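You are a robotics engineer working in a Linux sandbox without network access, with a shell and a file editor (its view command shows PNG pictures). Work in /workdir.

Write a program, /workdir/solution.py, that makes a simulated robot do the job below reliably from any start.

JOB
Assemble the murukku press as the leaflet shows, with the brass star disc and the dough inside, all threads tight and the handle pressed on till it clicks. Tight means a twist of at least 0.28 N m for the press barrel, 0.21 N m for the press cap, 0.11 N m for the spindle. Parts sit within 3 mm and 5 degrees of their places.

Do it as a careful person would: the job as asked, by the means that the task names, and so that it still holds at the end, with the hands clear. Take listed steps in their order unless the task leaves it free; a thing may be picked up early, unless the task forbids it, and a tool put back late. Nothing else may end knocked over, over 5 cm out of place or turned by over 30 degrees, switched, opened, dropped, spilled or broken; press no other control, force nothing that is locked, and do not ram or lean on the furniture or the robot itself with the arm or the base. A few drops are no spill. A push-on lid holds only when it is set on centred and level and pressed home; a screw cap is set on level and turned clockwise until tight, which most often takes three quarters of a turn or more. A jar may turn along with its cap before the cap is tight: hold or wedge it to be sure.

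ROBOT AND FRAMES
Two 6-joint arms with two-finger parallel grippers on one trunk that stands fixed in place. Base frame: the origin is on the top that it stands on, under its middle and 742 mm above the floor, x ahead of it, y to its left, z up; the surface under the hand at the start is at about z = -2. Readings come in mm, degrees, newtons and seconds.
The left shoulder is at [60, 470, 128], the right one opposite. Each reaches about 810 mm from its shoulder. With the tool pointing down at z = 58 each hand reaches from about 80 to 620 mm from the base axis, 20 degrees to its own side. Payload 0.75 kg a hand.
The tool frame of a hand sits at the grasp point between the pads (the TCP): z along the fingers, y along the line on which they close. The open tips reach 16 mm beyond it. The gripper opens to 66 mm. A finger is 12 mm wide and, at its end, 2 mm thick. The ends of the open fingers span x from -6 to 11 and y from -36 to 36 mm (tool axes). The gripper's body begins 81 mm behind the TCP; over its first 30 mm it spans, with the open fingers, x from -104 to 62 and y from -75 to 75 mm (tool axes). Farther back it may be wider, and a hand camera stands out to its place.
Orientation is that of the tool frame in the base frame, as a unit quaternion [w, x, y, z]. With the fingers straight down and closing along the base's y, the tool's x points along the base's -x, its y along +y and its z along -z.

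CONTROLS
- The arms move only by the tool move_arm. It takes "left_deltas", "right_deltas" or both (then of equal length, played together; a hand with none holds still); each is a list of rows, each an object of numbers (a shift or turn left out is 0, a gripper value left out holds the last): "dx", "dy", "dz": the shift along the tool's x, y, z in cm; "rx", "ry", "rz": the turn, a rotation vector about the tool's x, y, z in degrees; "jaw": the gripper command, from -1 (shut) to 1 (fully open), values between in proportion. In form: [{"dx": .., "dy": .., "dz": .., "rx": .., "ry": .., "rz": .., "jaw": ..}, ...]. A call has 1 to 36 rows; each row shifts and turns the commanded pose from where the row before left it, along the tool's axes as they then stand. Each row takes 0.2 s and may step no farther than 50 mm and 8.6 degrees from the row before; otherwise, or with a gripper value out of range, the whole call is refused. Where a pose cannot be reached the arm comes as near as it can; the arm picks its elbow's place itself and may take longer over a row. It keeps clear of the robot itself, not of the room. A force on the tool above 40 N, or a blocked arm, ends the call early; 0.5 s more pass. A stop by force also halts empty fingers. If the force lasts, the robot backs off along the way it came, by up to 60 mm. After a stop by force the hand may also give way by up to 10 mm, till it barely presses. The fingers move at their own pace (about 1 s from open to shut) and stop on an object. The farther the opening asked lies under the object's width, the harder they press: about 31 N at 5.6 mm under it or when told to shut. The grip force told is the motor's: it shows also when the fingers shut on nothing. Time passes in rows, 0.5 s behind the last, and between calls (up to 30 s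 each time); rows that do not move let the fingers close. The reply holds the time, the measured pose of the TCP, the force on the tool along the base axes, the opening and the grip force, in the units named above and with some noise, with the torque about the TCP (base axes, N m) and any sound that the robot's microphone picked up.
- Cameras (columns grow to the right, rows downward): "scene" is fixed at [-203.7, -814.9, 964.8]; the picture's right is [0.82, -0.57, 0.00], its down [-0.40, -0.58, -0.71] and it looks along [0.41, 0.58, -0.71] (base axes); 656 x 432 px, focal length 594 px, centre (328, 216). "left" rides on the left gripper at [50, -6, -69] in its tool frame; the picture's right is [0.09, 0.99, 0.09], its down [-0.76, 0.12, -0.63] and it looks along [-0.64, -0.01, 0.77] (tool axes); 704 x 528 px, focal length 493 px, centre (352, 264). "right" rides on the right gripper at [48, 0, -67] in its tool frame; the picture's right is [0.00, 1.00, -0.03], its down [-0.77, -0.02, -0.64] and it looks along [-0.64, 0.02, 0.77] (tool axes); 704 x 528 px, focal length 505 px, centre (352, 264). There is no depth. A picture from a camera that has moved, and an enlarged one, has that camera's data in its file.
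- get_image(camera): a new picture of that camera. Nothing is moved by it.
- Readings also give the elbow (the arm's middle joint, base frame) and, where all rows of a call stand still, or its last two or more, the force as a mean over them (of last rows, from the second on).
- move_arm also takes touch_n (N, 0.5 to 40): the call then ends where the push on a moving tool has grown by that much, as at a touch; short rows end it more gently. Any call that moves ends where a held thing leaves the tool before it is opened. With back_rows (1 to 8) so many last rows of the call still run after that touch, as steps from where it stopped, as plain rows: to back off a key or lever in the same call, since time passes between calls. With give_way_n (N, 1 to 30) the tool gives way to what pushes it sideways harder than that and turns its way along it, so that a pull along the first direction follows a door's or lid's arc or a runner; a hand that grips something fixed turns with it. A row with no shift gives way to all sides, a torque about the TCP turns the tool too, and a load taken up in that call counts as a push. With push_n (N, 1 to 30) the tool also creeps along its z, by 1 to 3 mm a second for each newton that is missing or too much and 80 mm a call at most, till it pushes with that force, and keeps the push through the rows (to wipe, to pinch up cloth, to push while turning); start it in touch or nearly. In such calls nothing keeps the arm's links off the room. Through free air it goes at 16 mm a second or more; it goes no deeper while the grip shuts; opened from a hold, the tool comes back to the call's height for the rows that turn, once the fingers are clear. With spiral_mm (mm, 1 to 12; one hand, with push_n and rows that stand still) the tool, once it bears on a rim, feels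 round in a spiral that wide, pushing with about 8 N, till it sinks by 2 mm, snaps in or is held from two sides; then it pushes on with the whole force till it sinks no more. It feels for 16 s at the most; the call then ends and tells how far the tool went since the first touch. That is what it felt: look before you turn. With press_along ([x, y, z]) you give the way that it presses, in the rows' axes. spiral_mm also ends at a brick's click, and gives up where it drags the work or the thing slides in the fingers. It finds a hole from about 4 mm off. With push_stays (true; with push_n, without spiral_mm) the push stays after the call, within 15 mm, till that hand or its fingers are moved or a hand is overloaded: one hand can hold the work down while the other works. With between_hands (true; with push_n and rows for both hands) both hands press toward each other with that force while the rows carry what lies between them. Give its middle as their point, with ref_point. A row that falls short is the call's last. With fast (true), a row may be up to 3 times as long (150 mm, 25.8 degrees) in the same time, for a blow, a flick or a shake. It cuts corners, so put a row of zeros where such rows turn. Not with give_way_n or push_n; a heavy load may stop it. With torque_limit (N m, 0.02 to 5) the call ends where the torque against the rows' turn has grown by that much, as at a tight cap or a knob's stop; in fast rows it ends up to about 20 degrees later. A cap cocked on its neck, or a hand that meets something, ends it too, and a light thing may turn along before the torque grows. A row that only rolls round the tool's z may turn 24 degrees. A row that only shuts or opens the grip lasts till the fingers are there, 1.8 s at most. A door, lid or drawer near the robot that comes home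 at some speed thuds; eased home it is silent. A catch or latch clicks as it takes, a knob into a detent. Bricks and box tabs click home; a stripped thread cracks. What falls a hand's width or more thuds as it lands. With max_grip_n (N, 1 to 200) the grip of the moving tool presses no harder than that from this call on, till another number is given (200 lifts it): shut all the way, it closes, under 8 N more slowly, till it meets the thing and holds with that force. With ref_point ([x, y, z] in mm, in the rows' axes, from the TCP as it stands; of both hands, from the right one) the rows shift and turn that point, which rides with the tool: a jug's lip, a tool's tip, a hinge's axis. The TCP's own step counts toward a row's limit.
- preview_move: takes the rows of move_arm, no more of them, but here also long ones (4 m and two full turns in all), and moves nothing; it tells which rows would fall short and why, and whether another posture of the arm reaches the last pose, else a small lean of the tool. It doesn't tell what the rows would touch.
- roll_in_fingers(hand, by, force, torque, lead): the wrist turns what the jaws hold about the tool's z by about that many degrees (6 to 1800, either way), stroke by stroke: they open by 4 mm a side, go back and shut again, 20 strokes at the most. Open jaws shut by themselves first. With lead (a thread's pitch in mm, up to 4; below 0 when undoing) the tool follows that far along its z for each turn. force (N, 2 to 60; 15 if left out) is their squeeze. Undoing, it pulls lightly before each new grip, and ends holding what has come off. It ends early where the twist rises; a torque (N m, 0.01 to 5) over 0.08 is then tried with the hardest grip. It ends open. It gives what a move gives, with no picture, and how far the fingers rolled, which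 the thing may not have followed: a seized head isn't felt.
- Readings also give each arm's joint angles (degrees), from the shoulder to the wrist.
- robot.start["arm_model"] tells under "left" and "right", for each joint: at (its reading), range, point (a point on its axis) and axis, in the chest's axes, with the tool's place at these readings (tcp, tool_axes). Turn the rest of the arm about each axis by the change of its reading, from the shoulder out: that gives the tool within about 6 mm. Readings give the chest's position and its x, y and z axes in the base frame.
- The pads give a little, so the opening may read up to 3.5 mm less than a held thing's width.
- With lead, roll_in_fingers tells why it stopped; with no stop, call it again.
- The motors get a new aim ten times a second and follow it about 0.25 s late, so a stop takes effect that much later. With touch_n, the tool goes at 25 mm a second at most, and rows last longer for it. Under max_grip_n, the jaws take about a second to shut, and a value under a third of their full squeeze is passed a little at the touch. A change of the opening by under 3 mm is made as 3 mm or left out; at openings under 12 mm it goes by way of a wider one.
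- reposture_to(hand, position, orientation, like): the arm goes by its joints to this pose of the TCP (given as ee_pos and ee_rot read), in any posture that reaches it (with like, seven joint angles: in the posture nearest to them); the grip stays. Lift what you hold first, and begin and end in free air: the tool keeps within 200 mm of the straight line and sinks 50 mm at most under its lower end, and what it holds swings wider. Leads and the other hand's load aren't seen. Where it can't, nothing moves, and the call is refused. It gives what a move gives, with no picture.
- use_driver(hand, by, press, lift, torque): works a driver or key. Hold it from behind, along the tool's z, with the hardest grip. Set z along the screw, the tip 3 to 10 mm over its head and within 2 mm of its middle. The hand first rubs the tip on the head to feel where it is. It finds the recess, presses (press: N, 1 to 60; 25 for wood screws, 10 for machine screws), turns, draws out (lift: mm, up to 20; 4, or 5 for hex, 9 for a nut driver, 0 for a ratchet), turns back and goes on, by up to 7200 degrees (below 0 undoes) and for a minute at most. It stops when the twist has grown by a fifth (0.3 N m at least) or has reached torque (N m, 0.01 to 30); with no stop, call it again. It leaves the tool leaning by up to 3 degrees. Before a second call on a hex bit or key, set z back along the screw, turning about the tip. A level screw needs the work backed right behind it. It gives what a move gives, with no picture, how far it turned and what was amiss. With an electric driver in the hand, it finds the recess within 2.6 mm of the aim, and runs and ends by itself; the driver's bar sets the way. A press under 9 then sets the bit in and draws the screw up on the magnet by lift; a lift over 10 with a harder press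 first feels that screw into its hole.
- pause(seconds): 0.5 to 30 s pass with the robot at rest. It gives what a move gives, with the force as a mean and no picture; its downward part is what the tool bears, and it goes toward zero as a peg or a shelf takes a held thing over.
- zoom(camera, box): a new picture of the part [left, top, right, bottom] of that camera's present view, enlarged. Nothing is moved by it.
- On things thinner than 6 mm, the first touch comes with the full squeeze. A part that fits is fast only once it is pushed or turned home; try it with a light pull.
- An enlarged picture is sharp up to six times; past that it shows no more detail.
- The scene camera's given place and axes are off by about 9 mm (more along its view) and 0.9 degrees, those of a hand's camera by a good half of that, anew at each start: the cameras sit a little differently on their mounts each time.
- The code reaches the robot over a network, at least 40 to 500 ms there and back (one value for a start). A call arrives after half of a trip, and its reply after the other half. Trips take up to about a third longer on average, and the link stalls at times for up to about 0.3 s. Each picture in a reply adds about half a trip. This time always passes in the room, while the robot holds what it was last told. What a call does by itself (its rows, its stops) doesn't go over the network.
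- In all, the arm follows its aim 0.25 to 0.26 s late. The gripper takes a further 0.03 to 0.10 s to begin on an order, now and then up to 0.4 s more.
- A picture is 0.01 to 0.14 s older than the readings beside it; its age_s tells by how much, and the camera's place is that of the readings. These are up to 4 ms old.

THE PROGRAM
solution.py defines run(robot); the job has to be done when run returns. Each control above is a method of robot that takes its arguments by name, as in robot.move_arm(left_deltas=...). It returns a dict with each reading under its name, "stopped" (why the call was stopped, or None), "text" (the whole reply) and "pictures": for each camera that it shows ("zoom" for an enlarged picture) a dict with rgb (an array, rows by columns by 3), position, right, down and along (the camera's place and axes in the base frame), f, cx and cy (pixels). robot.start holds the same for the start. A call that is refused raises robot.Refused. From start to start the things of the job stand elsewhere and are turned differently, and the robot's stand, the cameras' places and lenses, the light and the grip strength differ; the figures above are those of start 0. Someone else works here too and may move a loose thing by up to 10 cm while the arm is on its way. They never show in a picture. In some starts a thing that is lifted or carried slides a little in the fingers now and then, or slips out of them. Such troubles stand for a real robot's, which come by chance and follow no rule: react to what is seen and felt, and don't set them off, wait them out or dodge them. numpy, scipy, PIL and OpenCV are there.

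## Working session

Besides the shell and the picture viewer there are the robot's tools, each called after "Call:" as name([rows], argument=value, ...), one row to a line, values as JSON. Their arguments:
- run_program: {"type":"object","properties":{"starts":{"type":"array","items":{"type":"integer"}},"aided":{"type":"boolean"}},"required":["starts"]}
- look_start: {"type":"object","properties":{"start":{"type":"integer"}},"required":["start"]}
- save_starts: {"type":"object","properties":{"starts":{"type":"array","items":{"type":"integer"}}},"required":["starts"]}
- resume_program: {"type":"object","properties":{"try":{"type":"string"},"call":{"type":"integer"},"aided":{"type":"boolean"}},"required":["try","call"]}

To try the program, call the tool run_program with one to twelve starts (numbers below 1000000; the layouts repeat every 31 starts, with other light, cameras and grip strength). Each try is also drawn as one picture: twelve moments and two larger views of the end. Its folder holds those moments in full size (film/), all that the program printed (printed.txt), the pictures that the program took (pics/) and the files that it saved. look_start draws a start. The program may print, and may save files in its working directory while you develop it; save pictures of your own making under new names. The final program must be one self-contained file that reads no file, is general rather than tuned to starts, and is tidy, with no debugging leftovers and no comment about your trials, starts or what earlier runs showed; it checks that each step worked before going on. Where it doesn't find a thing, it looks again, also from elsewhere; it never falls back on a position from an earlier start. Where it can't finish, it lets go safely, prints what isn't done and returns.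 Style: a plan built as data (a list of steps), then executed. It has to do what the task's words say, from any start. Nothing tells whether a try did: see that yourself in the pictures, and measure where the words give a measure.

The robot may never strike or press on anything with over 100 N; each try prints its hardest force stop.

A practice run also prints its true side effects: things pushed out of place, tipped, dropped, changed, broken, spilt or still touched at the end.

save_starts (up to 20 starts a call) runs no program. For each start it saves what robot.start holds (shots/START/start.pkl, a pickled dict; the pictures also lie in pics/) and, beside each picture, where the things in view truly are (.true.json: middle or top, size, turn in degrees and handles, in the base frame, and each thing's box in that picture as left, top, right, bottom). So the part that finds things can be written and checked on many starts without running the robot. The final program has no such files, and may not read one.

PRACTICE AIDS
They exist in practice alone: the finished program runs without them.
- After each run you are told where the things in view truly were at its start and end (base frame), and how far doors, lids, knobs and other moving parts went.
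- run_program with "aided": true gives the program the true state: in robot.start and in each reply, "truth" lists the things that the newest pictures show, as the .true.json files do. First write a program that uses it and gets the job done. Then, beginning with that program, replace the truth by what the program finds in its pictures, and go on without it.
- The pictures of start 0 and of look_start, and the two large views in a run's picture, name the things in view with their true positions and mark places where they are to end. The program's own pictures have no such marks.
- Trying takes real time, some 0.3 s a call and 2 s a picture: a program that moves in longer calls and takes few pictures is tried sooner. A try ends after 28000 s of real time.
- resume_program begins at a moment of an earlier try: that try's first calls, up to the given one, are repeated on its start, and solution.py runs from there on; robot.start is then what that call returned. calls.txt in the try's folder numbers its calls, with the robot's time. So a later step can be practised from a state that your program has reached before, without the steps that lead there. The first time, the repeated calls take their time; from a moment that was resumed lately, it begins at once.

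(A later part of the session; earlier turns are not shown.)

```bash
cd /workdir && cat src/e_world.py src/f_site.py
```

```text
# --------------------------------------------------------------------- world

PICTURE_SLACK = np.array([0.3, 0.3, 0.3, 0.06, 0.06, 0.06])     # what the arm's model leaves unexplained
SIGHTING_SLACK = np.array([0.2, 0.3, 0.3, 0.003])               # model errors: height, tilts, size
LAID_OUT, SEATED, LOOSE, ASKEW = (0.5, 0.1), (0.8, 0.3), (4, 4), (15, 20)   # slack of a part's height and lean
MOVED_COST = 50.0
CELL = 4.0


@dataclass(eq=False)
class Placement:
    """A part during a time in which it stays put."""
    part: Part
    pose: np.ndarray
    rest: float             # expected height above the table
    slack: tuple            # how far its height and its lean may be from that
    sightings: list = field(default_factory=list)

    @property
    def at(self):
        return self.pose[:3, 3]

    @property
    def yaw(self):
        return bearing(self.pose[:3, 0])


class World:
    """Estimates the parts' poses, their scale, the table's height and the arms' errors together."""

    def __init__(self, arms):
        self.arms = arms
        self.table, self.scale = -4.0, 1.0
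        self.placements = []
        self.current = {}
        self.mounted = {}                   # the parts of the press, and their heights at scale 1
        self.fixtures = np.zeros((0, 3))    # points on other things that stand in the way
        self.cost = 0.0

    def expect(self, part, T, rest, slack):
        """Begin a new placement of the part."""
        self.current[part] = Placement(part, T, rest, slack)
        self.placements = [p for p in self.placements if p.sightings or p in self.current.values()]
        self.placements.append(self.current[part])
        return self.current[part]

    def expect_press(self, axis):
        """The press has been handled, and stands near this point now."""
        for part, height in self.mounted.items():
            rest, topmost = self.scale * height, part is list(self.mounted)[-1]
            placed = pose((*axis[:2], self.table + rest), (0, 0, self.current[part].yaw))
            self.expect(part, placed, rest, LOOSE if topmost else SEATED)

    def top_of(self, part):
        return apply(self.current[part].pose, self.scale * part.height * UP)

    def headroom(self, berth, but=None, floor=-1000.0):
        """A function that tells how far some points are above the floor and all things within berth."""
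        def cells(points):
            return tuple(np.clip(np.round(points[:, :2] / CELL) + 200, 0, 399).astype(int).T)

        things = np.concatenate([self.fixtures] + [
            apply(placement.pose @ spun(turn), self.scale * part.cloud)
            for part, placement in self.current.items() if part is not but
            for turn in ((0, 40, 80) if part is TRIPOD and not placement.sightings else (0,))])
        tops = np.full((400, 400), floor)
        np.maximum.at(tops, cells(things), things[:, 2])
        tops = cv2.dilate(tops, cv2.getStructuringElement(cv2.MORPH_ELLIPSE, [2 * round(berth / CELL) + 1] * 2))
        return lambda points: np.min(points[:, 2] - tops[cells(points)])

    def hider(self, picture, part):
        """A test for the points that the other parts hide in the picture."""
        def hidden(points):
            covered = np.zeros(len(points), bool)
            for other in self.current.values():
                if other.part is not part:
                    into = np.diag([1 / self.scale] * 3 + [1]) @ inverse(other.pose)
                    covered |= other.part.hides(apply(into, points), apply(into, picture.eye))
            return covered
        return hidden

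    def spot(self, picture, part, guess, radius, expected=False):
        """The part's sighting within radius of guess, or None.

        A part that is expected there may also be in shade, mostly hidden, higher, lower or tilted.
        """
        hidden, best, shape, guesses = self.hider(picture, part), None, part, [guess]
        if expected:
            shape = replace(part, colour="any")
            guesses += [raised(guess, height) for height in (5, -5, 10)]
            guesses += [nudged(guess, np.r_[0, 0, 0, 11 * toward(a)]) for a in range(0, 360, 60)]
        places = (place for T in guesses
                  for place in likely_places(picture, shape, T, self.scale, radius, 1 if radius <= 30 else 3, hidden))
        for place in places:
            for farther in (0, -0.04, 0.04, -0.08, 0.08):
                start = pose(farther * (place[:3, 3] + part.height * UP - picture.eye)) @ place
                fit = fit_part(picture, part, start, self.scale, (10, 10, 10, 2, 2, 10), hidden)
                in_view = fit.in_view / (max(0.5, fit.exposed) if expected else 1) if fit else 0
                enough = 0.35 if expected and fit and fit.quality > SURE_FIT else 0.55
                if in_view > enough and (best is None or fit.quality > best.quality):
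                    best = fit
                if in_view < 0.45 or not 0.45 < fit.quality < SURE_FIT:
                    break
            if expected and best and best.quality > SURE_FIT:
                break
        return best if best and best.quality > GOOD_FIT else None

    def discover(self, picture, part, rest):
        """A full sighting of the part anywhere at this height, apart from the other parts; or None."""
        sighting = self.spot(picture, part, pose((300, 0, self.table + rest)), 510)
        if sighting and sighting.in_view > 0.7 and all(np.linalg.norm(other.at - sighting.pose[:3, 3]) > 25
                                                       for other in self.current.values() if other.part is not part):
            return sighting
        return None

    def drift(self, picture, part):
        """How far the part has been nudged along the table, if enough of it shows."""
        placed = self.current[part].pose
        fit = fit_outline(picture, lambda eye: part.outline(eye, True), placed, self.scale,
                          (2, 2, 0.1, 0.05, 0.05, 0.05), (12, 8, 5, 3, 2.5), self.hider(picture, part))
        plain = fit is not None and len(fit.points) > 30 and fit.quality > 0.7
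        return (fit.pose - placed)[:3, 3] * (1, 1, 0) if plain else np.zeros(3)

    def misses(self, picture, part):
        """Whether the picture shows the part's place without the part."""
        fit = fit_outline(picture, lambda eye: part.outline(eye, True), self.current[part].pose, self.scale,
                          (2, 2, 2, 1, 1, 1), (12, 8, 5, 3.5), self.hider(picture, part))
        return fit is not None and len(fit.points) > 30 and fit.quality < 0.45

    def observe(self, picture, wanted, within=np.inf):
        """Find the wanted parts anywhere, and known ones within a distance near their places; returns those seen."""
        sightings = {}
        for part in PARTS:
            known = self.current.get(part)
            if known and (any(sighting.picture is picture for sighting in known.sightings)
                          or part not in wanted and np.linalg.norm(self.top_of(part) - picture.eye) > within):
                continue
            sighting = known and self.spot(picture, part, known.pose, 30, part in wanted)
            if not sighting and part in wanted:
                rest = known.rest if known else part.rest
                sighting = self.discover(picture, part, rest)
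                if sighting:
                    self.expect(part, sighting.pose, rest, max(LOOSE, known.slack) if known else LAID_OUT)
            if sighting:
                sightings[part] = sighting
        picture.shed()
        self.record(sightings)
        return sightings

    def record(self, sightings):
        """Take in one picture's sightings; one that contradicts the rest marks a moved part."""
        for part, sighting in sightings.items():
            self.current[part].sightings.append(sighting)
        allowed, suspects = self.cost + MOVED_COST + 10 * len(sightings), list(sightings)
        while suspects and self.adjust() > allowed:
            part = min(suspects, key=self.cost_without_newest)
            suspects.remove(part)
            old = self.current[part]
            new = self.expect(part, sightings[part].pose, old.rest, max(LOOSE, old.slack))
            new.sightings.append(old.sightings.pop())
            if not suspects:
                self.adjust()

    def cost_without_newest(self, part):
        sightings = self.current[part].sightings
        newest = sightings.pop()
        cost = self.adjust()
        sightings.append(newest)
        return cost

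    def adjust(self):
        """Bundle adjustment over all sightings; returns the remaining cost."""
        pictures = list(dict.fromkeys(s.picture for p in self.placements for s in p.sightings))
        slots, size = {}, 2
        for owner in [*self.arms, *self.placements, *pictures]:
            width = len(ERROR_SPREAD) if isinstance(owner, Arm) else 6
            slots[owner] = np.arange(size, size + width)
            size += width
        for _ in range(8):
            normal, pull, cost = np.zeros((size, size)), np.zeros(size), 0.0
            for columns, jacobian, miss in self.conditions(slots, pictures):
                normal[np.ix_(columns, columns)] += jacobian.T @ jacobian
                pull[columns] += jacobian.T @ miss
                cost += miss @ miss
            step = np.linalg.solve(normal + 1e-4 * np.eye(size), pull)
            self.table += step[0]
            self.scale += step[1]
            for arm in self.arms:
                arm.errors = arm.errors + step[slots[arm]]
            for placement in self.placements:
                placement.pose = nudged(placement.pose, step[slots[placement]])
            for picture in pictures:
                picture.slack = picture.slack + step[slots[picture]]
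            self.cost = cost - step @ pull
            if step @ pull < 0.5:
                break
        for picture in pictures:
            picture.camera = nudged(picture.arm.camera_at(picture.q)[0], picture.slack)
        return self.cost

    def conditions(self, slots, pictures):
        """Weighted linear conditions (columns, jacobian, miss) on a step of all unknowns."""
        def prior(columns, miss, spread):
            return columns, np.diag(1 / np.asarray(spread, float)), np.asarray(miss) / spread

        yield prior([0, 1], [-4 - self.table, 1 - self.scale], (6, 0.06))
        for arm in self.arms:
            yield prior(slots[arm], -arm.errors, ERROR_SPREAD)
        camera_steps = {}
        for picture in pictures:
            camera, camera_steps[picture] = picture.arm.camera_at(picture.q)
            picture.camera = nudged(camera, picture.slack)
            yield prior(slots[picture], -picture.slack, PICTURE_SLACK)
        for placement in self.placements:
            own = slots[placement]
            height, lean = placement.slack
            lean = max(lean, 1.0) if placement.part is SPINDLE else lean
            yield prior(own[3:], np.cross(placement.pose[:3, 2], UP) / RAD, (lean, lean, 30))
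            gap = self.table + placement.rest - placement.at[2]
            yield [0, own[2]], np.array([[-1.0, 1.0]]) / height, np.array([gap]) / height
            for sighting in placement.sightings:
                picture = sighting.picture
                by_part, by_camera, by_scale, miss = self.edge_conditions(placement, sighting)
                yield (np.r_[own, slots[picture], slots[picture.arm], 1],
                       np.c_[by_part, by_camera, by_camera @ camera_steps[picture], by_scale], miss)

    def edge_conditions(self, placement, sighting):
        """A sighting's edges boiled down to seven conditions, allowing for model errors."""
        picture, root = sighting.picture, np.sqrt(sighting.weights)[:, None]
        points = self.facing_like(placement, sighting)
        miss = ((sighting.uv - picture.project(points)) * sighting.normals).sum(1) * root[:, 0]
        rate = picture.edge_gradient(points, sighting.normals) * root

        def about(origin):
            return np.c_[rate, np.cross(points - origin, rate) * RAD, ((points - origin) * rate).sum(1)]

        by_part, by_camera, central = about(placement.at), -about(picture.eye), about(points.mean(0))
        basis = np.linalg.qr(central)[0].T
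        errors = basis @ central[:, [2, 3, 4, 6]] * SIGHTING_SLACK
        whiten = np.linalg.solve(np.linalg.cholesky(np.eye(7) + errors @ errors.T), basis)
        return whiten @ by_part[:, :6], whiten @ by_camera[:, :6], whiten @ by_part[:, 6] / self.scale, whiten @ miss

    def facing_like(self, placement, sighting):
        """The sighting's points on the placed part, turned by its symmetry to face as they did."""
        turn = bearing(placement.pose[:3, :3].T @ sighting.pose[:3, 0])
        if placement.part.period:
            turn -= wrapped(turn, placement.part.period)
        return apply(placement.pose @ spun(turn), self.scale * sighting.points)


# --------------------------------------------------------- room on the table

GROUND = np.stack(np.meshgrid(np.arange(40, 400, CELL), np.arange(-220, 200, CELL), indexing="ij"), -1)
MAST_BERTH = 155.0      # from the robot's middle to the axis of a turning hand


def table_room(world, pictures):
    """For each cell of GROUND, how far the bare table extends round it."""
    points = np.dstack([GROUND, np.full(GROUND.shape[:2], world.table)])
    views, votes = np.zeros((2, *GROUND.shape[:2]))
    for arm in {picture.arm for picture in pictures}:
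        own = [(picture, picture.project(points)) for picture in pictures if picture.arm is arm]
        colours = np.log([sample(cv2.blur(picture.rgb.astype(np.float32), (5, 5)), uv) + 1 for picture, uv in own])
        seen = np.array([picture.shows(uv) for picture, uv in own])
        tints = np.diff(colours, axis=-1)
        bare = np.linalg.norm(tints - np.median(tints[seen], axis=0), axis=-1) < 0.12
        views += seen.sum(0)
        votes += (seen & bare).sum(0)
    bare = votes > 0.3 * views
    for leg in LEGS:
        foot = apply(world.current[TRIPOD].pose, world.scale * FOOT_CIRCLE * toward(leg))
        bare |= np.linalg.norm(points - foot, axis=-1) < 2 * FOOT_RADIUS
    return CELL * cv2.distanceTransform(cv2.medianBlur(bare.astype(np.uint8), 5), cv2.DIST_L2, 5)


def best_site(world, room, reaches):
    """The tripod's pose with most room for its feet, its hands and the arms' reaches."""
    sites = GROUND[::2, ::2]

    def distance(point):
        return np.linalg.norm(sites - point[:2], axis=-1)

    margins = [reach - distance(arm.shoulder) for arm, reach in reaches]
    margins += [distance(other.at) - world.scale * (other.part.radius + FOOT_CIRCLE + FOOT_RADIUS)
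                for other in world.current.values() if other.part is not TRIPOD]
    margins.append(distance(np.zeros(2)) - MAST_BERTH)
    options = []
    for yaw in range(0, 120, 10):
        feet = [sites + world.scale * FOOT_CIRCLE * toward(yaw + leg)[:2] for leg in LEGS]
        spare = [sample(room, (foot - GROUND[0, 0])[..., ::-1] / CELL) - world.scale * FOOT_RADIUS for foot in feet]
        cramp = np.exp(-np.array(margins + spare) / 10).sum(0)
        options.append((cramp.min(), pose((*sites.reshape(-1, 2)[cramp.argmin()], world.table), (0, 0, yaw))))
    return min(options, key=lambda option: option[0])[1]
```

```bash
cd /workdir && cat src/d_arm.py
```

```text
# ---------------------------------------------------------------------- arms

JOINTS = [0, 1, 3, 4, 5, 6]                                     # the readings that are real joints
FRICTION_LAG = np.array([0.10, 0.9, 0.45, 0.15, 0.25, 0.15])    # how far each joint trails its aim
JERK = np.array([0.03, 0.08, 0.06, 0.25, 0.3, 0.15])            # how far each joint may miss a small step
STIFFNESS = np.array([0.75, 4.6, 4.0, 1.36, 0.65, 0.24])        # N m per degree
SHOULDER, ELBOW, ROLL = np.eye(6)[[1, 2, 5]]
ROLL_RANGE = 171.0
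BACKMOST = -30.0    # with the shoulder farther back, the elbow swings out behind the arm's foot
SPAN = 535.0    # from shoulder to wrist; beyond it the joints' friction reads as a force near the robot's limit
# Expected size of an arm's errors: joint offsets, base shift and tilt, camera shift and turn.
ERROR_SPREAD = np.array([1.5, 0.5, 0.6, 3, 3, 3, 5, 5, 2, 0.25, 0.25, 0.3, 0.2, 0.3, 0.2, 0.2, 0.2])


@dataclass(frozen=True)
class Grip:
    """How a part is held; lengths on the part are at scale 1."""
    level: float                            # height of the fingers' ends on the part
    width: float
    spare: float                            # how much wider the fingers open round it
    headings: tuple = range(0, 360, 15)     # those that suit the part's shape
    ahead: float = 2.5                      # place of the part's axis along the tool's x
    aside: float = 0.0                      # how far beside its axis the part is taken
    behind: float = 0.0                     # and how far short of it
    lean: float = 0.0                       # how far the fingers point ahead, for more reach
    sink: float = 0.0                       # how much lower the fingers go, unless they touch down
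    force: float = 200.0

    def opening(self, scale):
        return min(FULL_OPENING, scale * self.width + self.spare)

    def fits(self, opening, scale):
        return 0.8 * scale * self.width - 3 < opening < 1.15 * scale * self.width + 1

    def tool_poses(self, placed, scale):
        hand = pose(turn=(0, -self.lean, 0)) @ pose((-self.ahead, 0, -FINGERTIP[2]))
        point = scale * np.array([-self.behind, self.aside, self.level])
        return [placed @ spun(heading) @ pointing_down(point, facing) @ hand
                for heading in self.headings for facing in ((0, 180) if self.aside else (0,))]


@dataclass(eq=False)
class Load:
    """A part in the fingers."""
    part: Part
    grip: Grip
    scale: float
    pose: np.ndarray        # in the tool frame
    source: np.ndarray      # where it was taken from

    @property
    def foot(self):
        return self.pose[:3, 3]

    @property
    def cloud(self):
        return apply(self.pose, self.scale * self.part.cloud)

    def shape(self, opening):
        """What the part looks like between fingers this far apart."""
        if self.part is DOUGH:
            across, squash = self.pose[1, :3], 1 - opening / (self.scale * self.grip.width)
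            return replace(DOUGH, warp=np.eye(3) - np.clip(squash, 0, 0.3) * np.outer(across, across))
        return AS_HELD.get(self.part, self.part)

    def tool_for(self, at, heading):
        """The tool pose that holds the part upright at this point."""
        T = inverse(self.pose)
        return pose(at) @ spun(heading - heading_of(T)) @ T


class Arm:
    """One arm: its calibrated kinematics, and moves that make up for its soft joints."""

    def __init__(self, robot, side):
        self.robot, self.side = robot, side
        model = robot.start["arm_model"][side]
        chest = np.array(robot.start["chest position"], float)
        self.home = np.array(model["at"], float)[JOINTS]
        self.limits = np.array(model["range"], float)[JOINTS]
        self.hinges = np.array(model["point"], float)[JOINTS] + chest
        self.axes = unit(np.array(model["axis"], float)[JOINTS])
        self.home_pose = pose_from_axes(model["tcp"] + chest, model["tool_axes"])
        self.shoulder = self.hinges[1]
        self.wrist = apply(inverse(self.home_pose), self.hinges[4])
        self.handedness = np.sign(self.axes[5] @ self.home_pose[:3, 2])
        self.errors = np.zeros(len(ERROR_SPREAD))
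        self.aim = self.home.copy()     # the joint angles last commanded
        self.commanded = self.home_pose
        self.sag = np.zeros(6)          # how far each joint rests beside its aim
        self.lag = FRICTION_LAG.copy()
        self.stuck = np.zeros(6, bool)
        self.drive = np.zeros(6)        # the way that each joint was last driven
        self.load = None
        self.clicked = False
        self.take_readings(robot.start)
        self.first_picture = Picture(robot.start["pictures"][side])
        self.mount = inverse(self.tool) @ self.first_picture.camera

    # kinematics

    def chain(self, q):
        """Tool pose, hinge axes and hinge points at the joint angles q."""
        T, axes, hinges = np.eye(4), [], []
        for axis, hinge, angle in zip(self.axes, self.hinges, q - self.home):
            axes.append(T[:3, :3] @ axis)
            hinges.append(apply(T, hinge))
            turn = pose(turn=axis * angle)
            turn[:3, 3] = hinge - turn[:3, :3] @ hinge
            T = T @ turn
        return T @ self.home_pose, np.array(axes), np.array(hinges)

    def true_chain(self, q):
        """The same for readings q, corrected by the calibration."""
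        foot = self.hinges[0]
        base = pose(foot + self.errors[6:9], (*self.errors[9:11], 0)) @ pose(-foot)
        T, axes, hinges = self.chain(q + self.errors[:6])
        return base @ T, axes @ base[:3, :3].T, apply(base, hinges)

    @property
    def tool(self):
        return self.true_chain(self.q)[0]

    @property
    def rolled(self):
        """How far the wrist stands turned clockwise, seen from above."""
        return self.handedness * self.q[5]

    @property
    def camera_mount(self):
        return pose(FINGERTIP + self.errors[11:14], self.errors[14:17]) @ pose(-FINGERTIP) @ self.mount

    def camera_at(self, q):
        """The camera's pose, and how it is nudged by each of the arm's errors."""
        tool, axes, hinges = self.true_chain(q)
        camera = tool @ self.camera_mount
        eye, tool_axes = camera[:3, 3], tool[:3, :3].T
        return camera, np.hstack([
            hinge_steps(axes, hinges, eye), slide_steps(np.eye(3)), hinge_steps(np.eye(3)[:2], hinges[0], eye),
            slide_steps(tool_axes), hinge_steps(tool_axes, apply(tool, FINGERTIP), eye)])

    def span(self, T):
        return np.linalg.norm(apply(T, self.wrist) - self.shoulder)

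    def eased(self, target):
        """The target, leaned about the fingertips as far as the arm needs to reach it with ease."""
        axis = toward(self.outward(target[:3, 3]) - 90)
        for lean in range(45):
            T = nudged(target @ pose(FINGERTIP), np.r_[0, 0, 0, lean * axis]) @ pose(-FINGERTIP)
            if self.span(T) < SPAN or tilt_of(T) < 135:
                break
        return T

    def joints_for(self, target, q=None):
        """Readings at which the tool truly is at target; None if it is out of reach."""
        if q is None:
            out = self.outward(target[:3, 3])
            q = np.array([out * self.axes[0][2], 15, 80, 0, 85, self.handedness * wrapped(out - heading_of(target))])
        for _ in range(25):
            T, axes, hinges = self.true_chain(q)
            miss = difference(target, T)
            if abs(miss).max() < 1e-3:
                inside = np.all(q > self.limits[:, 0] + (2, 2, 12, 2, 2, 2)) and np.all(q < self.limits[:, 1] - 1.5)
                return q if inside else None
            step = np.linalg.lstsq(hinge_steps(axes, hinges, T[:3, 3]), miss, rcond=None)[0]
            q = q + step * min(1, 20 / abs(step).max())
        return None

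    def reaches(self, target):
        return self.joints_for(target) is not None

    def reach_with(self, T):
        """How far from the shoulder the origin may lie for this tool pose, which heads along x."""
        ahead, _, height = apply(T, self.wrist)
        return np.sqrt(SPAN ** 2 - (height - self.shoulder[2]) ** 2) - ahead

    def effort(self, T):
        """How awkward a tool pose is, by stretching, folding and wrist turning."""
        q = self.joints_for(T)
        if q is None or abs(q[5]) > ROLL_RANGE - 20:
            return np.inf
        stretch, fold = max(0, self.span(T) + 15 - SPAN), max(0, BACKMOST + 18 - q[1])
        return stretch / 2 + fold / 2 + abs(q[5] - self.q[5]) / 50 + abs(q[5]) / 40

    def outward(self, point):
        """The heading at which the wrist is unrolled above this point."""
        return bearing(point - self.shoulder)

    # readings

    def take_readings(self, reply):
        self.reply = reply
        w, x, y, z = self.reading("ee_rot")
        told = pose(self.reading("ee_pos"), Rotation.from_quat([x, y, z, w]).as_rotvec(degrees=True))
        q = self.reading("joint angles")[JOINTS]
        T, axes, hinges = self.chain(q)
        trust = np.array([0.5, 0.5, 0.5, 0.8, 0.8, 0.8])
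        rows = np.r_[hinge_steps(axes, hinges, T[:3, 3]) * trust[:, None], np.eye(6)]
        self.q = q + np.linalg.lstsq(rows, np.r_[difference(told, T) * trust, np.zeros(6)], rcond=None)[0]
        self.opening = float(self.reading("opening"))
        self.clicked |= bool(re.search(r"heard:.*(snap|click)", reply["text"]))
        return reply

    def reading(self, name):
        return np.array(self.reply[f"{self.side}_{name}"], float)

    # moves

    def send(self, rows, **options):
        self.take_readings(self.robot.move_arm(**{f"{self.side}_deltas": rows}, **options))
        if self.reply["stopped"]:
            self.aim, self.commanded, self.drive = self.q.copy(), self.chain(self.q)[0], np.zeros(6)
            raise Stopped(self.reply["stopped"])

    def command(self, aims):
        """Send the joints these aims, one after the other."""
        rows = []
        for aim in aims:
            goal = self.chain(aim)[0]
            step = difference(inverse(self.commanded) @ goal, np.eye(4))
            count = int(max(np.linalg.norm(step[:3]) / 48, np.linalg.norm(step[3:]) / 8.4)) + 1
            for left in range(count, 0, -1):
                rows.append(self.row(difference(inverse(self.commanded) @ goal, np.eye(4)) / left))
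        self.aim = aims[-1]
        for first in range(0, len(rows), 36):
            self.send(rows[first:first + 36])

    def row(self, step):
        """A row for this step in the tool's axes, rounded as the robot rounds it."""
        values = np.round(np.r_[step[:3] / 10, step[3:]], 2)
        self.commanded = self.commanded @ pose(values[:3] * 10, values[3:])
        return dict(zip(("dx", "dy", "dz", "rx", "ry", "rz"), map(float, values)))

    def follow(self, poses, touching=False):
        """Take the tool through the poses, each joint's aim leading it by its friction lag."""
        path = [self.q]
        for T in poses:
            path.append(self.joints_for(T, path[-1]))
            if path[-1] is None:
                raise Failure(f"the {self.side} hand cannot reach {np.round(T[:3, 3])}")
        aims = []
        for last, q in zip(path, path[1:]):
            self.drive = np.clip(self.drive + (q - last) / 0.1, -1, 1)
            count = int(abs(q[2] - last[2]) / np.interp(q[2], (50, 80), (3, 10))) + 1
            aims.extend(np.linspace(last, q, count + 1)[1:] - self.sag + self.drive * self.lag)
        self.command(aims)
        if not touching:
            self.learn(0.8 * np.clip(path[-1] - self.q, -3, 3))

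    def learn(self, short):
        """From now on lead the joints by so much more, as long as they keep their direction."""
        lag = np.clip(self.lag + 0.5 * short * self.drive, 0.6 * FRICTION_LAG, 1.6 * FRICTION_LAG)
        self.sag -= short - (lag - self.lag) * self.drive
        self.lag = lag

    def line_to(self, target, pace):
        """Poses along a straight move, pace mm apart, with the wrist rolling within its range."""
        start = self.tool
        goal = self.joints_for(target)
        if goal is None:
            raise Failure(f"the {self.side} hand cannot reach {np.round(target[:3, 3])}")
        roll = self.handedness * (goal[5] - self.q[5])
        step = difference(target @ spun(-roll), start)
        count = int(max(np.linalg.norm(step[:3]) / pace, np.linalg.norm(step[3:] + roll * start[:3, 2]) / 7)) + 1
        shares = np.cumsum(np.r_[0.4, np.ones(count - 1), 0.4, 0.2])
        return [nudged(start, share * step) @ spun(share * roll) for share in shares / shares[-1]]

    def move(self, target, pace=30.0, touching=False):
        self.follow(self.line_to(target, pace), touching)

    def settle(self, target, point=FINGERTIP, within=(0.5, 1.0, 0.8), above=0.0):
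        """Bring a point of the tool to its place, within (sideways mm, height mm, degrees).

        With above, it stays that much higher, where the shoulder alone would swing it to its place.
        """
        care = 1 / np.array([within[0], within[0], within[1], within[2], within[2], 2.0])
        held_up = 0
        for attempt in range(25):
            T, axes, hinges = self.true_chain(self.q)
            rates = hinge_steps(axes, hinges, apply(T, point))
            beside_swing = np.diag(care)
            beside_swing[:2, 2] = -care[:2] * rates[:2, 1] / rates[2, 1]
            miss = beside_swing @ difference(target @ pose(point), T @ pose(point))
            miss[2] += care[2] * above
            if max(np.hypot(*miss[:2]), abs(miss[2]), np.hypot(*miss[3:5])) < max(1, attempt / 10):
                return
            held_up = held_up + 1 if miss[2] < -1 - 1.5 * care[2] else 0
            if held_up > 3 or np.any(abs(self.aim + self.sag - self.q) > 2 * FRICTION_LAG + 3 / STIFFNESS.clip(2)):
                break
            self.jog(self.fewest_joints_step(beside_swing @ rates, miss))
        self.relax()

    def jog(self, step):
        """Move some joints a little; one that turns back first takes up its lag."""
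        before, way = self.q, np.sign(step)
        drive = np.where(way, way, self.drive.clip(-0.7, 0.7))
        stride = np.where(self.stuck, way * np.maximum(abs(step) / 2, 0.2 * FRICTION_LAG), 0.8 * step)
        change = (drive - self.drive) * self.lag + stride
        self.drive = drive
        self.command([self.aim + change / 2, self.aim + change])
        self.stuck = (self.q - before) * way < np.minimum(0.06, abs(step) / 2)
        self.learn(0.7 * (self.aim - self.q + self.sag - drive * self.lag) * abs(way) * ~self.stuck)

    @staticmethod
    def fewest_joints_step(rates, miss):
        """A joint step that cancels miss; joints move in jerks, so it spares those it can."""
        jerk = np.square(rates * JERK).sum(0)
        best = np.inf, None
        for used in product((False, True), repeat=6):
            used = np.array(used)
            step = np.zeros(6)
            step[used] = np.linalg.lstsq(rates[:, used], miss, rcond=None)[0]
            left = np.square(rates @ step - miss).sum()
            if left < max(0.6, 0.2 * miss @ miss):
                best = min(best, (left + jerk[used].sum(), step), key=lambda option: option[0])
        return best[1]

    def dip(self, point, depth, force):
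        """Lower a point of the tool by the shoulder alone, the elbow braced against what it meets."""
        lever = flat_distance(apply(self.tool, point), self.shoulder)
        drive = SHOULDER + 0.5 * ELBOW
        braced = self.aim + (drive - self.drive) * self.lag
        self.drive = drive
        swing = depth / lever / RAD + force * lever / 1000 / STIFFNESS[1]
        self.command([(self.aim + braced) / 2,
                      *(braced + angle * SHOULDER for angle in np.linspace(0, swing, int(abs(swing) / 0.2) + 2))])

    def lift(self, height):
        """Raise the tool by at least this much, by the shoulder alone."""
        goal = self.tool[2, 3] + height
        self.relax()
        for _ in range(6):
            if self.tool[2, 3] < goal:
                self.jog(-0.7 * SHOULDER)

    def pressing(self, force):
        """How far the aims of shoulder and elbow have to lead for the tool to press down with force."""
        T, axes, hinges = self.true_chain(self.q)
        torques = np.cross(axes, (T[:3, 3] - hinges) / 1000) @ (-force * UP)
        return (torques / STIFFNESS + np.sign(torques) * self.lag) * (SHOULDER + ELBOW)

    def relax(self):
        """Stop pressing on anything."""
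        self.drive = np.zeros(6)
        self.command([self.q - self.sag] * 2)

    def roll(self, angle, pace):
        """Turn the wrist alone, clockwise as seen from above."""
        if not angle:
            return
        count = int(abs(angle) / pace) + 1
        rows = [self.row(np.r_[np.zeros(5), angle / count]) for _ in range(count)]
        self.aim = self.aim + self.handedness * count * rows[0]["rz"] * ROLL
        self.drive[5] = self.handedness * np.sign(angle)
        self.send(rows)

    def twist(self, seconds=0.0):
        """The wrist's clockwise torque, friction included; as a mean if it is given some time."""
        if seconds:
            self.take_readings(self.robot.pause(seconds=seconds))
        return -float(self.reading("ft_torque") @ self.chain(self.q)[0][:3, 2])

    def set_opening(self, opening, force=200.0):
        """Move the fingers, and wait until they are there or squeeze something."""
        jaw = float(np.clip(2 * opening / FULL_OPENING - 1, -1, 1))
        for _ in range(5):
            with suppress(Stopped):
                self.send([{"jaw": jaw}, {"jaw": jaw}], max_grip_n=force)
            squeezing = self.opening > opening and self.reading("grip_force") > min(10, 0.7 * force)
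            if squeezing or abs(self.opening - opening) < 3:
                return

    # the camera

    def look(self):
        """A new picture, in which the load is measured and masked out."""
        picture = self.adopt(Picture(self.robot.get_image(camera=self.side)["pictures"][self.side]), self.q)
        if self.load:
            self.measure_load(picture)
            picture.block(apply(self.tool, self.load.cloud))
        return picture

    def adopt(self, picture, q):
        """Give a picture the camera's pose at the readings q, and mask the fingers out."""
        picture.arm, picture.q, picture.slack = self, q.copy(), np.zeros(6)
        picture.camera, picture.blocked = self.camera_at(q)[0], np.zeros_like(picture.blocked)
        fingers = picture.camera @ inverse(self.mount)
        for side in (1, -1):
            picture.block(apply(fingers, np.r_[finger_section(self.opening, side, 0),
                                               finger_section(self.opening, side, 60)]))
        return picture

    def measure_load(self, picture):
        """Refit the load's pose in the fingers."""
        load, spread = self.load, (2, 0.6, 2, 2, 2, 5)
        shape = load.shape(self.opening)
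        camera, picture.camera = picture.camera, self.camera_mount
        fine = 0.7 * picture.pixels_per_mm(apply(load.pose, load.scale * shape.height * UP))
        best = fit_outline(picture, shape.outline, load.pose, load.scale, spread, [fine] * 4)
        for swing, ahead, down in product((0, 7, -7, 14, -14, 21, -21), (0, 5, -5), (0, 5, 10)):
            slide = pose(FINGERTIP + (ahead, 0, down), (0, swing, 0)) @ pose(-FINGERTIP)
            fit = fit_part(picture, shape, slide @ load.pose, load.scale, spread)
            if fit and (best is None or fit.quality > best.quality + 0.03):
                best = fit
            if best and best.quality > SURE_FIT:
                break
        picture.camera = camera
        if best and best.quality > GOOD_FIT - 0.04:
            load.pose = best.pose
```

```bash
cd /workdir && cat src/a_head.py src/b_shapes.py
```

```text
"""Assemble the murukku press.

The hand cameras find the parts by fitting edge models to their pictures. The
same fits calibrate the arms, whose readings are off by millimetres and degrees.
Lengths are in mm, angles in degrees, poses are 4 x 4 matrices in the base frame.
"""
import re
from contextlib import suppress
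from copy import copy
from dataclasses import dataclass, field, replace
from functools import cached_property
from itertools import product

import cv2
import numpy as np
from scipy.spatial.transform import Rotation


class Failure(Exception):
    """A step did not work."""


class Stopped(Failure):
    """The robot ended a move early."""


# ------------------------------------------------------------------ geometry

RAD = np.pi / 180
UP = np.array([0.0, 0.0, 1.0])


def pose(at=(0, 0, 0), turn=(0, 0, 0)):
    T = np.eye(4)
    T[:3, :3] = cv2.Rodrigues(np.asarray(turn, float) * RAD)[0]
    T[:3, 3] = at
    return T


def pose_from_axes(at, axes):
    u, _, v = np.linalg.svd(np.array(axes, float).T)
    T = pose(at)
    T[:3, :3] = u @ v
    return T


def inverse(T):
    return np.linalg.inv(T)


def apply(T, points):
    return np.asarray(points, float) @ T[:3, :3].T + T[:3, 3]


def nudged(T, step):
    """T shifted by step[:3] and turned about its own origin by step[3:]."""
    out = pose(turn=step[3:]) @ T
    out[:3, 3] = T[:3, 3] + step[:3]
    return out


def difference(A, B):
    """The step that nudges B onto A."""
    turn = Rotation.from_matrix(A[:3, :3] @ B[:3, :3].T).as_rotvec(degrees=True)
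    return np.r_[A[:3, 3] - B[:3, 3], turn]


def raised(T, height):
    return pose((0, 0, height)) @ T


def at_height(T, height):
    return raised(T, height - T[2, 3])


def spun(degrees):
    return pose(turn=(0, 0, degrees))


def pointing_down(at, heading):
    """Tool pose with the fingers down and the camera looking along heading."""
    return pose(at, (0, 0, heading)) @ pose(turn=(0, 180, 0))


def bearing(vector):
    return np.arctan2(vector[1], vector[0]) / RAD


def heading_of(tool):
    return bearing(-tool[:3, 0])


def toward(heading):
    return np.array([np.cos(heading * RAD), np.sin(heading * RAD), 0.0])


def wrapped(angle, period=360):
    return (angle + period / 2) % period - period / 2


def tilt_of(T):
    return np.arccos(np.clip(T[2, 2], -1, 1)) / RAD


def unit(v):
    return v / (np.linalg.norm(v, axis=-1, keepdims=True) + 1e-12)


def flat_distance(a, b):
    return float(np.hypot(a[0] - b[0], a[1] - b[1]))


def hinge_steps(axes, points, origin):
    """Columns: how one degree about each hinge nudges a frame at origin."""
    return np.r_[np.cross(axes, origin - points).T * RAD, np.transpose(axes)]


def slide_steps(axes):
    return np.r_[np.transpose(axes), np.zeros((3, len(axes)))]


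# -------------------------------------------------------------------- shapes
# A solid gives the edges that it shows to an eye, as (points, tangents), and
# tells which points it hides from that eye.

SKIN = 0.05


def segment(a, b, count):
    along = (np.arange(count)[:, None] + 0.8) / (count + 0.6)
    return a + along * (b - a), np.tile(unit(b - a), (count, 1))


def rounded(points, one, other, fillet, eye):
    """Where a rounded edge between faces with these normals shows, and if it is a silhouette."""
    facing_one = ((eye - points) * one).sum(1, keepdims=True)
    facing_other = ((eye - points) * other).sum(1, keepdims=True)
    silhouette = facing_one * facing_other < 0
    normal = np.where(silhouette, abs(facing_other) * one + abs(facing_one) * other, one + other)
    return points + fillet * (unit(normal) - one - other), silhouette[:, 0]


class Tube:
    """Upright tube. shows: o/O outer rim below/above, i/I inner rim, s sides."""

    def __init__(self, inner, outer, bottom, top, shows, fillet=0.0, at=(0, 0, 0)):
        self.inner, self.outer, self.bottom, self.top = inner, outer, bottom, top
        self.shows, self.fillet, self.at = shows, fillet, np.array(at, float)

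    def edges(self, eye):
        rims = {"o": (self.outer, self.bottom), "O": (self.outer, self.top),
                "i": (self.inner, self.bottom), "I": (self.inner, self.top)}
        for key, (radius, z) in rims.items():
            if key in self.shows:
                count = 64 if radius > 16 else 28
                angle = (np.arange(count) + 0.5) * 2 * np.pi / count
                out = np.c_[np.cos(angle), np.sin(angle), np.zeros(count)]
                points, tangents = self.at + radius * out + z * UP, np.cross(UP, out)
                if self.fillet and key in "oO":
                    points, silhouette = rounded(points, out, UP if key == "O" else -UP, self.fillet, eye)
                    sharp = silhouette | (self.fillet < 1)
                    points, tangents = points[sharp], tangents[sharp]
                yield points, tangents
        if "s" in self.shows:
            half = np.arccos(min(1, self.outer / (flat_distance(eye, self.at) + 1e-9))) / RAD
            count = 12 if self.top - self.bottom > 24 else 5
            for side in (half, -half):
                foot = self.at + self.outer * toward(bearing(eye - self.at) + side)
                yield segment(foot + self.bottom * UP, foot + self.top * UP, count)

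    def hides(self, points, eye):
        start, ray = points - self.at, eye - points
        rise = np.where(abs(ray[:, 2]) < 1e-9, 1e-9, ray[:, 2])
        skin = SKIN + 0.3 * self.fillet
        a = (self.bottom + skin - start[:, 2]) / rise
        b = (self.top - skin - start[:, 2]) / rise
        enter, leave = np.minimum(a, b).clip(0), np.maximum(a, b).clip(None, 1)
        start, ray = start[:, :2], ray[:, :2]
        nearest = np.clip(-(start * ray).sum(1) / ((ray ** 2).sum(1) + 1e-9), enter, leave)
        radius = [np.linalg.norm(start + t[:, None] * ray, axis=1) for t in (nearest, enter, leave)]
        return ((enter < leave) & (radius[0] < self.outer - skin)
                & (np.maximum(radius[1], radius[2]) > self.inner + SKIN))


class Prism:
    """Upright regular prism with a corner at the given bearing."""

    def __init__(self, sides, radius, bottom, top, corner):
        angles = corner + np.arange(sides) * 360 / sides
        self.corners = np.array([radius * toward(a) for a in angles])
        self.bottom, self.top = bottom * UP, top * UP
        self.normals = np.array([toward(a + 180 / sides) for a in angles] + [UP, -UP])
        self.levels = np.r_[[radius * np.cos(np.pi / sides)] * sides, top, -bottom]

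    def edges(self, eye):
        for a, b in zip(self.corners, np.roll(self.corners, 1, 0)):
            yield segment(a + self.top, b + self.top, 5)
            yield segment(a + self.bottom, b + self.bottom, 5)
            yield segment(a + self.bottom, a + self.top, 3)

    def hides(self, points, eye):
        rate = (eye - points) @ self.normals.T
        t = (self.levels - SKIN - points @ self.normals.T) / np.where(abs(rate) < 1e-9, 1e-9, rate)
        return np.where(rate < 0, t, 0).max(1).clip(0) < np.where(rate >= 0, t, 1).min(1).clip(None, 1)


class Rod:
    """Round bar between two points."""

    def __init__(self, a, b, radius):
        self.a, self.b, self.radius = np.array(a, float), np.array(b, float), radius

    def edges(self, eye):
        side = self.radius * unit(np.cross(self.b - self.a, eye - self.a))
        yield segment(self.a + side, self.b + side, 6)
        yield segment(self.a - side, self.b - side, 6)

    def hides(self, points, eye):
        ray = unit(eye - points)[:, None]
        centres = np.linspace(self.a, self.b, 10)[None] - points[:, None]
        ahead = (centres * ray).sum(2, keepdims=True).clip(0)
        return np.linalg.norm(centres - ahead * ray, axis=2).min(1) < self.radius - 0.2


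class Block:
    """Box with rounded edges."""

    def __init__(self, centre, half, fillet):
        self.centre, self.half, self.fillet = np.array(centre, float), np.array(half, float), fillet
        self.normals = np.r_[np.eye(3), -np.eye(3)]
        self.levels = np.tile(self.half, 2) - 0.3 * fillet + self.normals @ self.centre

    def edges(self, eye):
        for axis, first, second in product(range(3), (1, -1), (1, -1)):
            along, one, other = np.roll(np.eye(3), -axis, 0) * [[1], [first], [second]]
            middle, reach = self.centre + (one + other) * self.half, along * (self.half - self.fillet)
            points, tangents = segment(middle - reach, middle + reach, int(reach.sum() / 2) + 2)
            points, silhouette = rounded(points, one, other, self.fillet, eye)
            yield points[silhouette], tangents[silhouette]

    hides = Prism.hides


class Star:
    """Outline of a six-pointed opening."""

    def __init__(self, centre, outer, inner, point):
        self.corners = np.array([centre + (inner if k % 2 else outer) * toward(point + 30 * k)
                                 for k in range(12)])

    def edges(self, eye):
        following = np.roll(self.corners, 1, 0)
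        yield (self.corners + following) / 2, unit(following - self.corners)

    def hides(self, points, eye):
        return np.zeros(len(points), bool)


@dataclass(eq=False)
class Part:
    """A thing at scale 1, with its origin under its middle."""
    name: str
    round_solids: list
    other_solids: list
    period: float       # it looks the same after this turn; 0 if it is round
    radius: float
    height: float
    rest: float         # height above the table at which it is laid out
    colour: str
    patch: tuple        # radius and height of a circle on it that has this colour
    warp: np.ndarray = field(default_factory=lambda: np.eye(3))

    @cached_property
    def cloud(self):
        """Points all round the part, about 8 mm apart."""
        points = np.concatenate([points for solid in self.round_solids + self.other_solids
                                 for a in range(20, 360, 90) for points, _ in solid.edges(500 * (toward(a) + UP))])
        points = np.r_[[[0, 0, 0], [0, 0, self.height]], points]
        return points[np.unique(np.round(points / (8, 8, 4)), axis=0, return_index=True)[1]]

    def outline(self, eye, only_round=False):
        eye = np.linalg.solve(self.warp, eye)
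        solids = self.round_solids + ([] if only_round else self.other_solids)
        edges = [edge for solid in solids for edge in solid.edges(eye)]
        points, tangents = (np.concatenate(column) for column in zip(*edges))
        seen = ~self.hides(points, eye)
        seen &= abs((unit(eye - points) * tangents).sum(1)) < 0.985
        return points[seen] @ self.warp.T, tangents[seen] @ self.warp.T

    def hides(self, points, eye):
        return np.any([s.hides(points, eye) for s in self.round_solids + self.other_solids], axis=0)


LEGS = (90, 210, 330)
FOOT_CIRCLE, FOOT_RADIUS = 72.1, 10.7

TRIPOD = Part(
    "tripod", [Tube(28.85, 36.05, 61.0, 76.5, "oOI"), Tube(20.95, 28.85, 61.0, 65.25, "iI")],
    [solid for leg in LEGS for solid in (
        Tube(0, FOOT_RADIUS, 0, 7.1, "O", 0.6, FOOT_CIRCLE * toward(leg)),
        Rod(39.7 * toward(leg) + 62.2 * UP, 54.8 * toward(leg) + 55.6 * UP, 4.75),
        Rod(60.3 * toward(leg) + 47 * UP, 70.9 * toward(leg) + 12 * UP, 4.75))],
    120, 36.0, 76.5, 0.0, "brass", (32.5, 76.5))
DISC = Part(
    "star disc", [Tube(0, 27.5, 0, 2.8, "O")],
    [Star(11.5 * toward(a) + 2.8 * UP, 6.8, 3.25, 0) for a in (0, 120, 240)],
    120, 27.5, 2.8, 12.2, "brass", (23.0, 2.8))
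BARREL = Part(
    "barrel", [Tube(24.8, 27.95, 0, 85.2, "oOI"), Tube(24.8, 27.5, 10, 75, "s")], [],
    0, 28.0, 85.2, 4.0, "brass", (26.3, 85.2))
DOUGH = Part(
    "dough", [Tube(0, 21.5, 0, 55, "oOs", 4.8), Tube(0, 18.5, 55, 58.0, "O")], [],
    0, 21.5, 58.0, 4.0, "dough", (12.0, 57.5))
PISTON = Part(
    "piston", [Tube(0, 24.2, 0, 7.1, "oO"), Tube(0, 8.9, 7.1, 21.9, "oOs")], [],
    0, 24.2, 24.0, 4.0, "brass", (17.0, 7.1))
CAP = Part(
    "cap", [Tube(0, 31.7, 0, 11.5, "oO", 0.7), Tube(5.25, 13.0, 11.5, 27.1, "I")],
    [Prism(6, 16.1, 11.5, 27.1, 30)],
    60, 32.0, 27.1, 4.0, "brass", (24.0, 11.5))
SPINDLE = Part(
    "spindle", [Tube(0, 4.85, 35, 69.2, "s"), Tube(0, 11.8, 69.2, 85.2, "oOs"),
                Tube(0, 3.45, 85.2, 95, "s")], [],
    0, 12.0, 98.0, 4.0, "steel", (8.0, 85.2))
HANDLE = Part(
    "handle", [Tube(0, 10.7, 0, 16.9, "O")],
    [Block((33.1 * end, 0, 8.65), (22.7, 7.7, 8.65), 4.3) for end in (1, -1)],
    180, 56.0, 18.0, 4.0, "brass", (6.0, 17.5))
PARTS = (TRIPOD, DISC, BARREL, DOUGH, PISTON, CAP, SPINDLE, HANDLE)
AS_HELD = {     # what shows of these parts from close by, in the fingers
    SPINDLE: replace(SPINDLE, round_solids=[Tube(0, 4.85, 0, 35, "os"), *SPINDLE.round_solids]),
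    HANDLE: replace(HANDLE, round_solids=[Tube(0, 10.8, 0, 17.5, "O", 1.7)], period=0),
}

FINGERTIP = np.array([3.2, 0.0, 16.0])      # middle of the fingers' ends, tool frame
FULL_OPENING = 66.0


def finger_section(opening, side, back):
    """Corners of a finger's cross-section so far behind its end, in the tool frame."""
    far, near = -5.0 - 0.361 * back, 5.05 + 0.196 * back
    inner, outer = -0.09 + 0.101 * back, 1.51 + 0.453 * back
    return FINGERTIP + [[x, side * (opening / 2 + y), -back]
                        for x, y in ((far, inner), (near, inner), (near, outer), (far, outer))]


def finger_outline(opening):
    edges = []
    for side in (1, -1):
        end, root = finger_section(opening, side, 0), finger_section(opening, side, 36)
        edges += [segment(end[0], end[1], 10), segment(end[1], end[2], 2),
                  segment(end[0], root[0], 14), segment(end[2], root[2], 14)]
    return tuple(np.concatenate(column) for column in zip(*edges))


def hand_cloud(opening):
    """Points on the underside of the fingers, the camera and the gripper's body, in the tool frame."""
    fingers = [finger_section(opening, side, back) for side in (1, -1) for back in range(0, 97, 12)]
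    camera = product(np.linspace(25, 80, 4), np.linspace(-31, 31, 4), [-44])
    body = product(np.linspace(-104, 62, 9), np.linspace(-75, 75, 8), [-81])
    return np.concatenate([*fingers, list(camera), list(body)])
```

```bash
cd /workdir && ls runs/048_start13/pics | awk -F_ '$1>=258 && $1<=277' | tr '\n' ' '; cat tools/pic.py; ls runs/048_start13 | grep -v ov_
```

```text
264_left.json 264_left.png 266_left.json 266_left.png 270_left.json 270_left.png import re,glob,sys,os
sys.path.insert(0,'/workdir/tools')
def pic(run,n):
    d=f'/workdir/runs/{run}/'
    calls=[int(m) for m in re.findall(r'#(\d+) (?:get_image|zoom)',open(d+'log.txt').read())]
    fs=sorted([f for f in glob.glob(d+'pics/*.png')],key=lambda f:int(os.path.basename(f).split('_')[0]))
    return fs[len(fs)-len(calls)+calls.index(n)]
if __name__=='__main__':
    from montage import montage
    from PIL import Image
    import numpy as np
    cols,scale,crop=int(sys.argv[1]),float(sys.argv[2]),eval(sys.argv[3])
    items=[a.split(':') for a in sys.argv[4:]]
    L=[(r,int(n)) for r,ns in items for n in ns.split(',')]
    ims=[np.array(Image.open(pic(r,n)).convert('RGB').crop(crop) if crop else Image.open(pic(r,n)).convert('RGB')) for r,n in L]
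    montage(ims,'/workdir/tmp/m.png',cols,scale,[f'{r} #{n}' for r,n in L])
calls.txt
ck_0046_s0.pkl
ck_0062_s1.pkl
ck_0095_s2.pkl
ck_0108_miss.pkl
ck_0110_miss.pkl
ck_0112_miss.pkl
ck_0114_miss.pkl
ck_0132_s3.pkl
ck_0215_s4.pkl
ck_0259_s5.pkl
film
film.png
im_0.png
im_1.png
im_10.png
im_11.png
im_12.png
im_13.png
im_14.png
im_15.png
im_16.png
im_17.png
im_18.png
im_19.png
im_2.png
im_20.png
im_21.png
im_22.png
im_23.png
im_24.png
im_25.png
im_26.png
im_27.png
im_28.png
im_29.png
im_3.png
im_30.png
im_31.png
im_32.png
im_33.png
im_34.png
im_35.png
im_36.png
im_37.png
im_38.png
im_39.png
im_4.png
im_40.png
im_41.png
im_42.png
im_43.png
im_44.png
im_45.png
im_46.png
im_47.png
im_48.png
im_49.png
im_5.png
im_50.png
im_51.png
im_52.png
im_53.png
im_54.png
im_55.png
im_56.png
im_57.png
im_58.png
im_59.png
im_6.png
im_60.png
im_61.png
im_62.png
im_63.png
im_64.png
im_65.png
im_66.png
im_67.png
im_68.png
im_69.png
im_7.png
im_70.png
im_71.png
im_72.png
im_73.png
im_74.png
im_75.png
im_76.png
im_77.png
im_78.png
im_79.png
im_8.png
im_80.png
im_81.png
im_82.png
im_83.png
im_84.png
im_85.png
im_86.png
im_87.png
im_88.png
im_89.png
im_9.png
im_90.png
im_91.png
log.txt
pics
printed.txt
solution.py
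```

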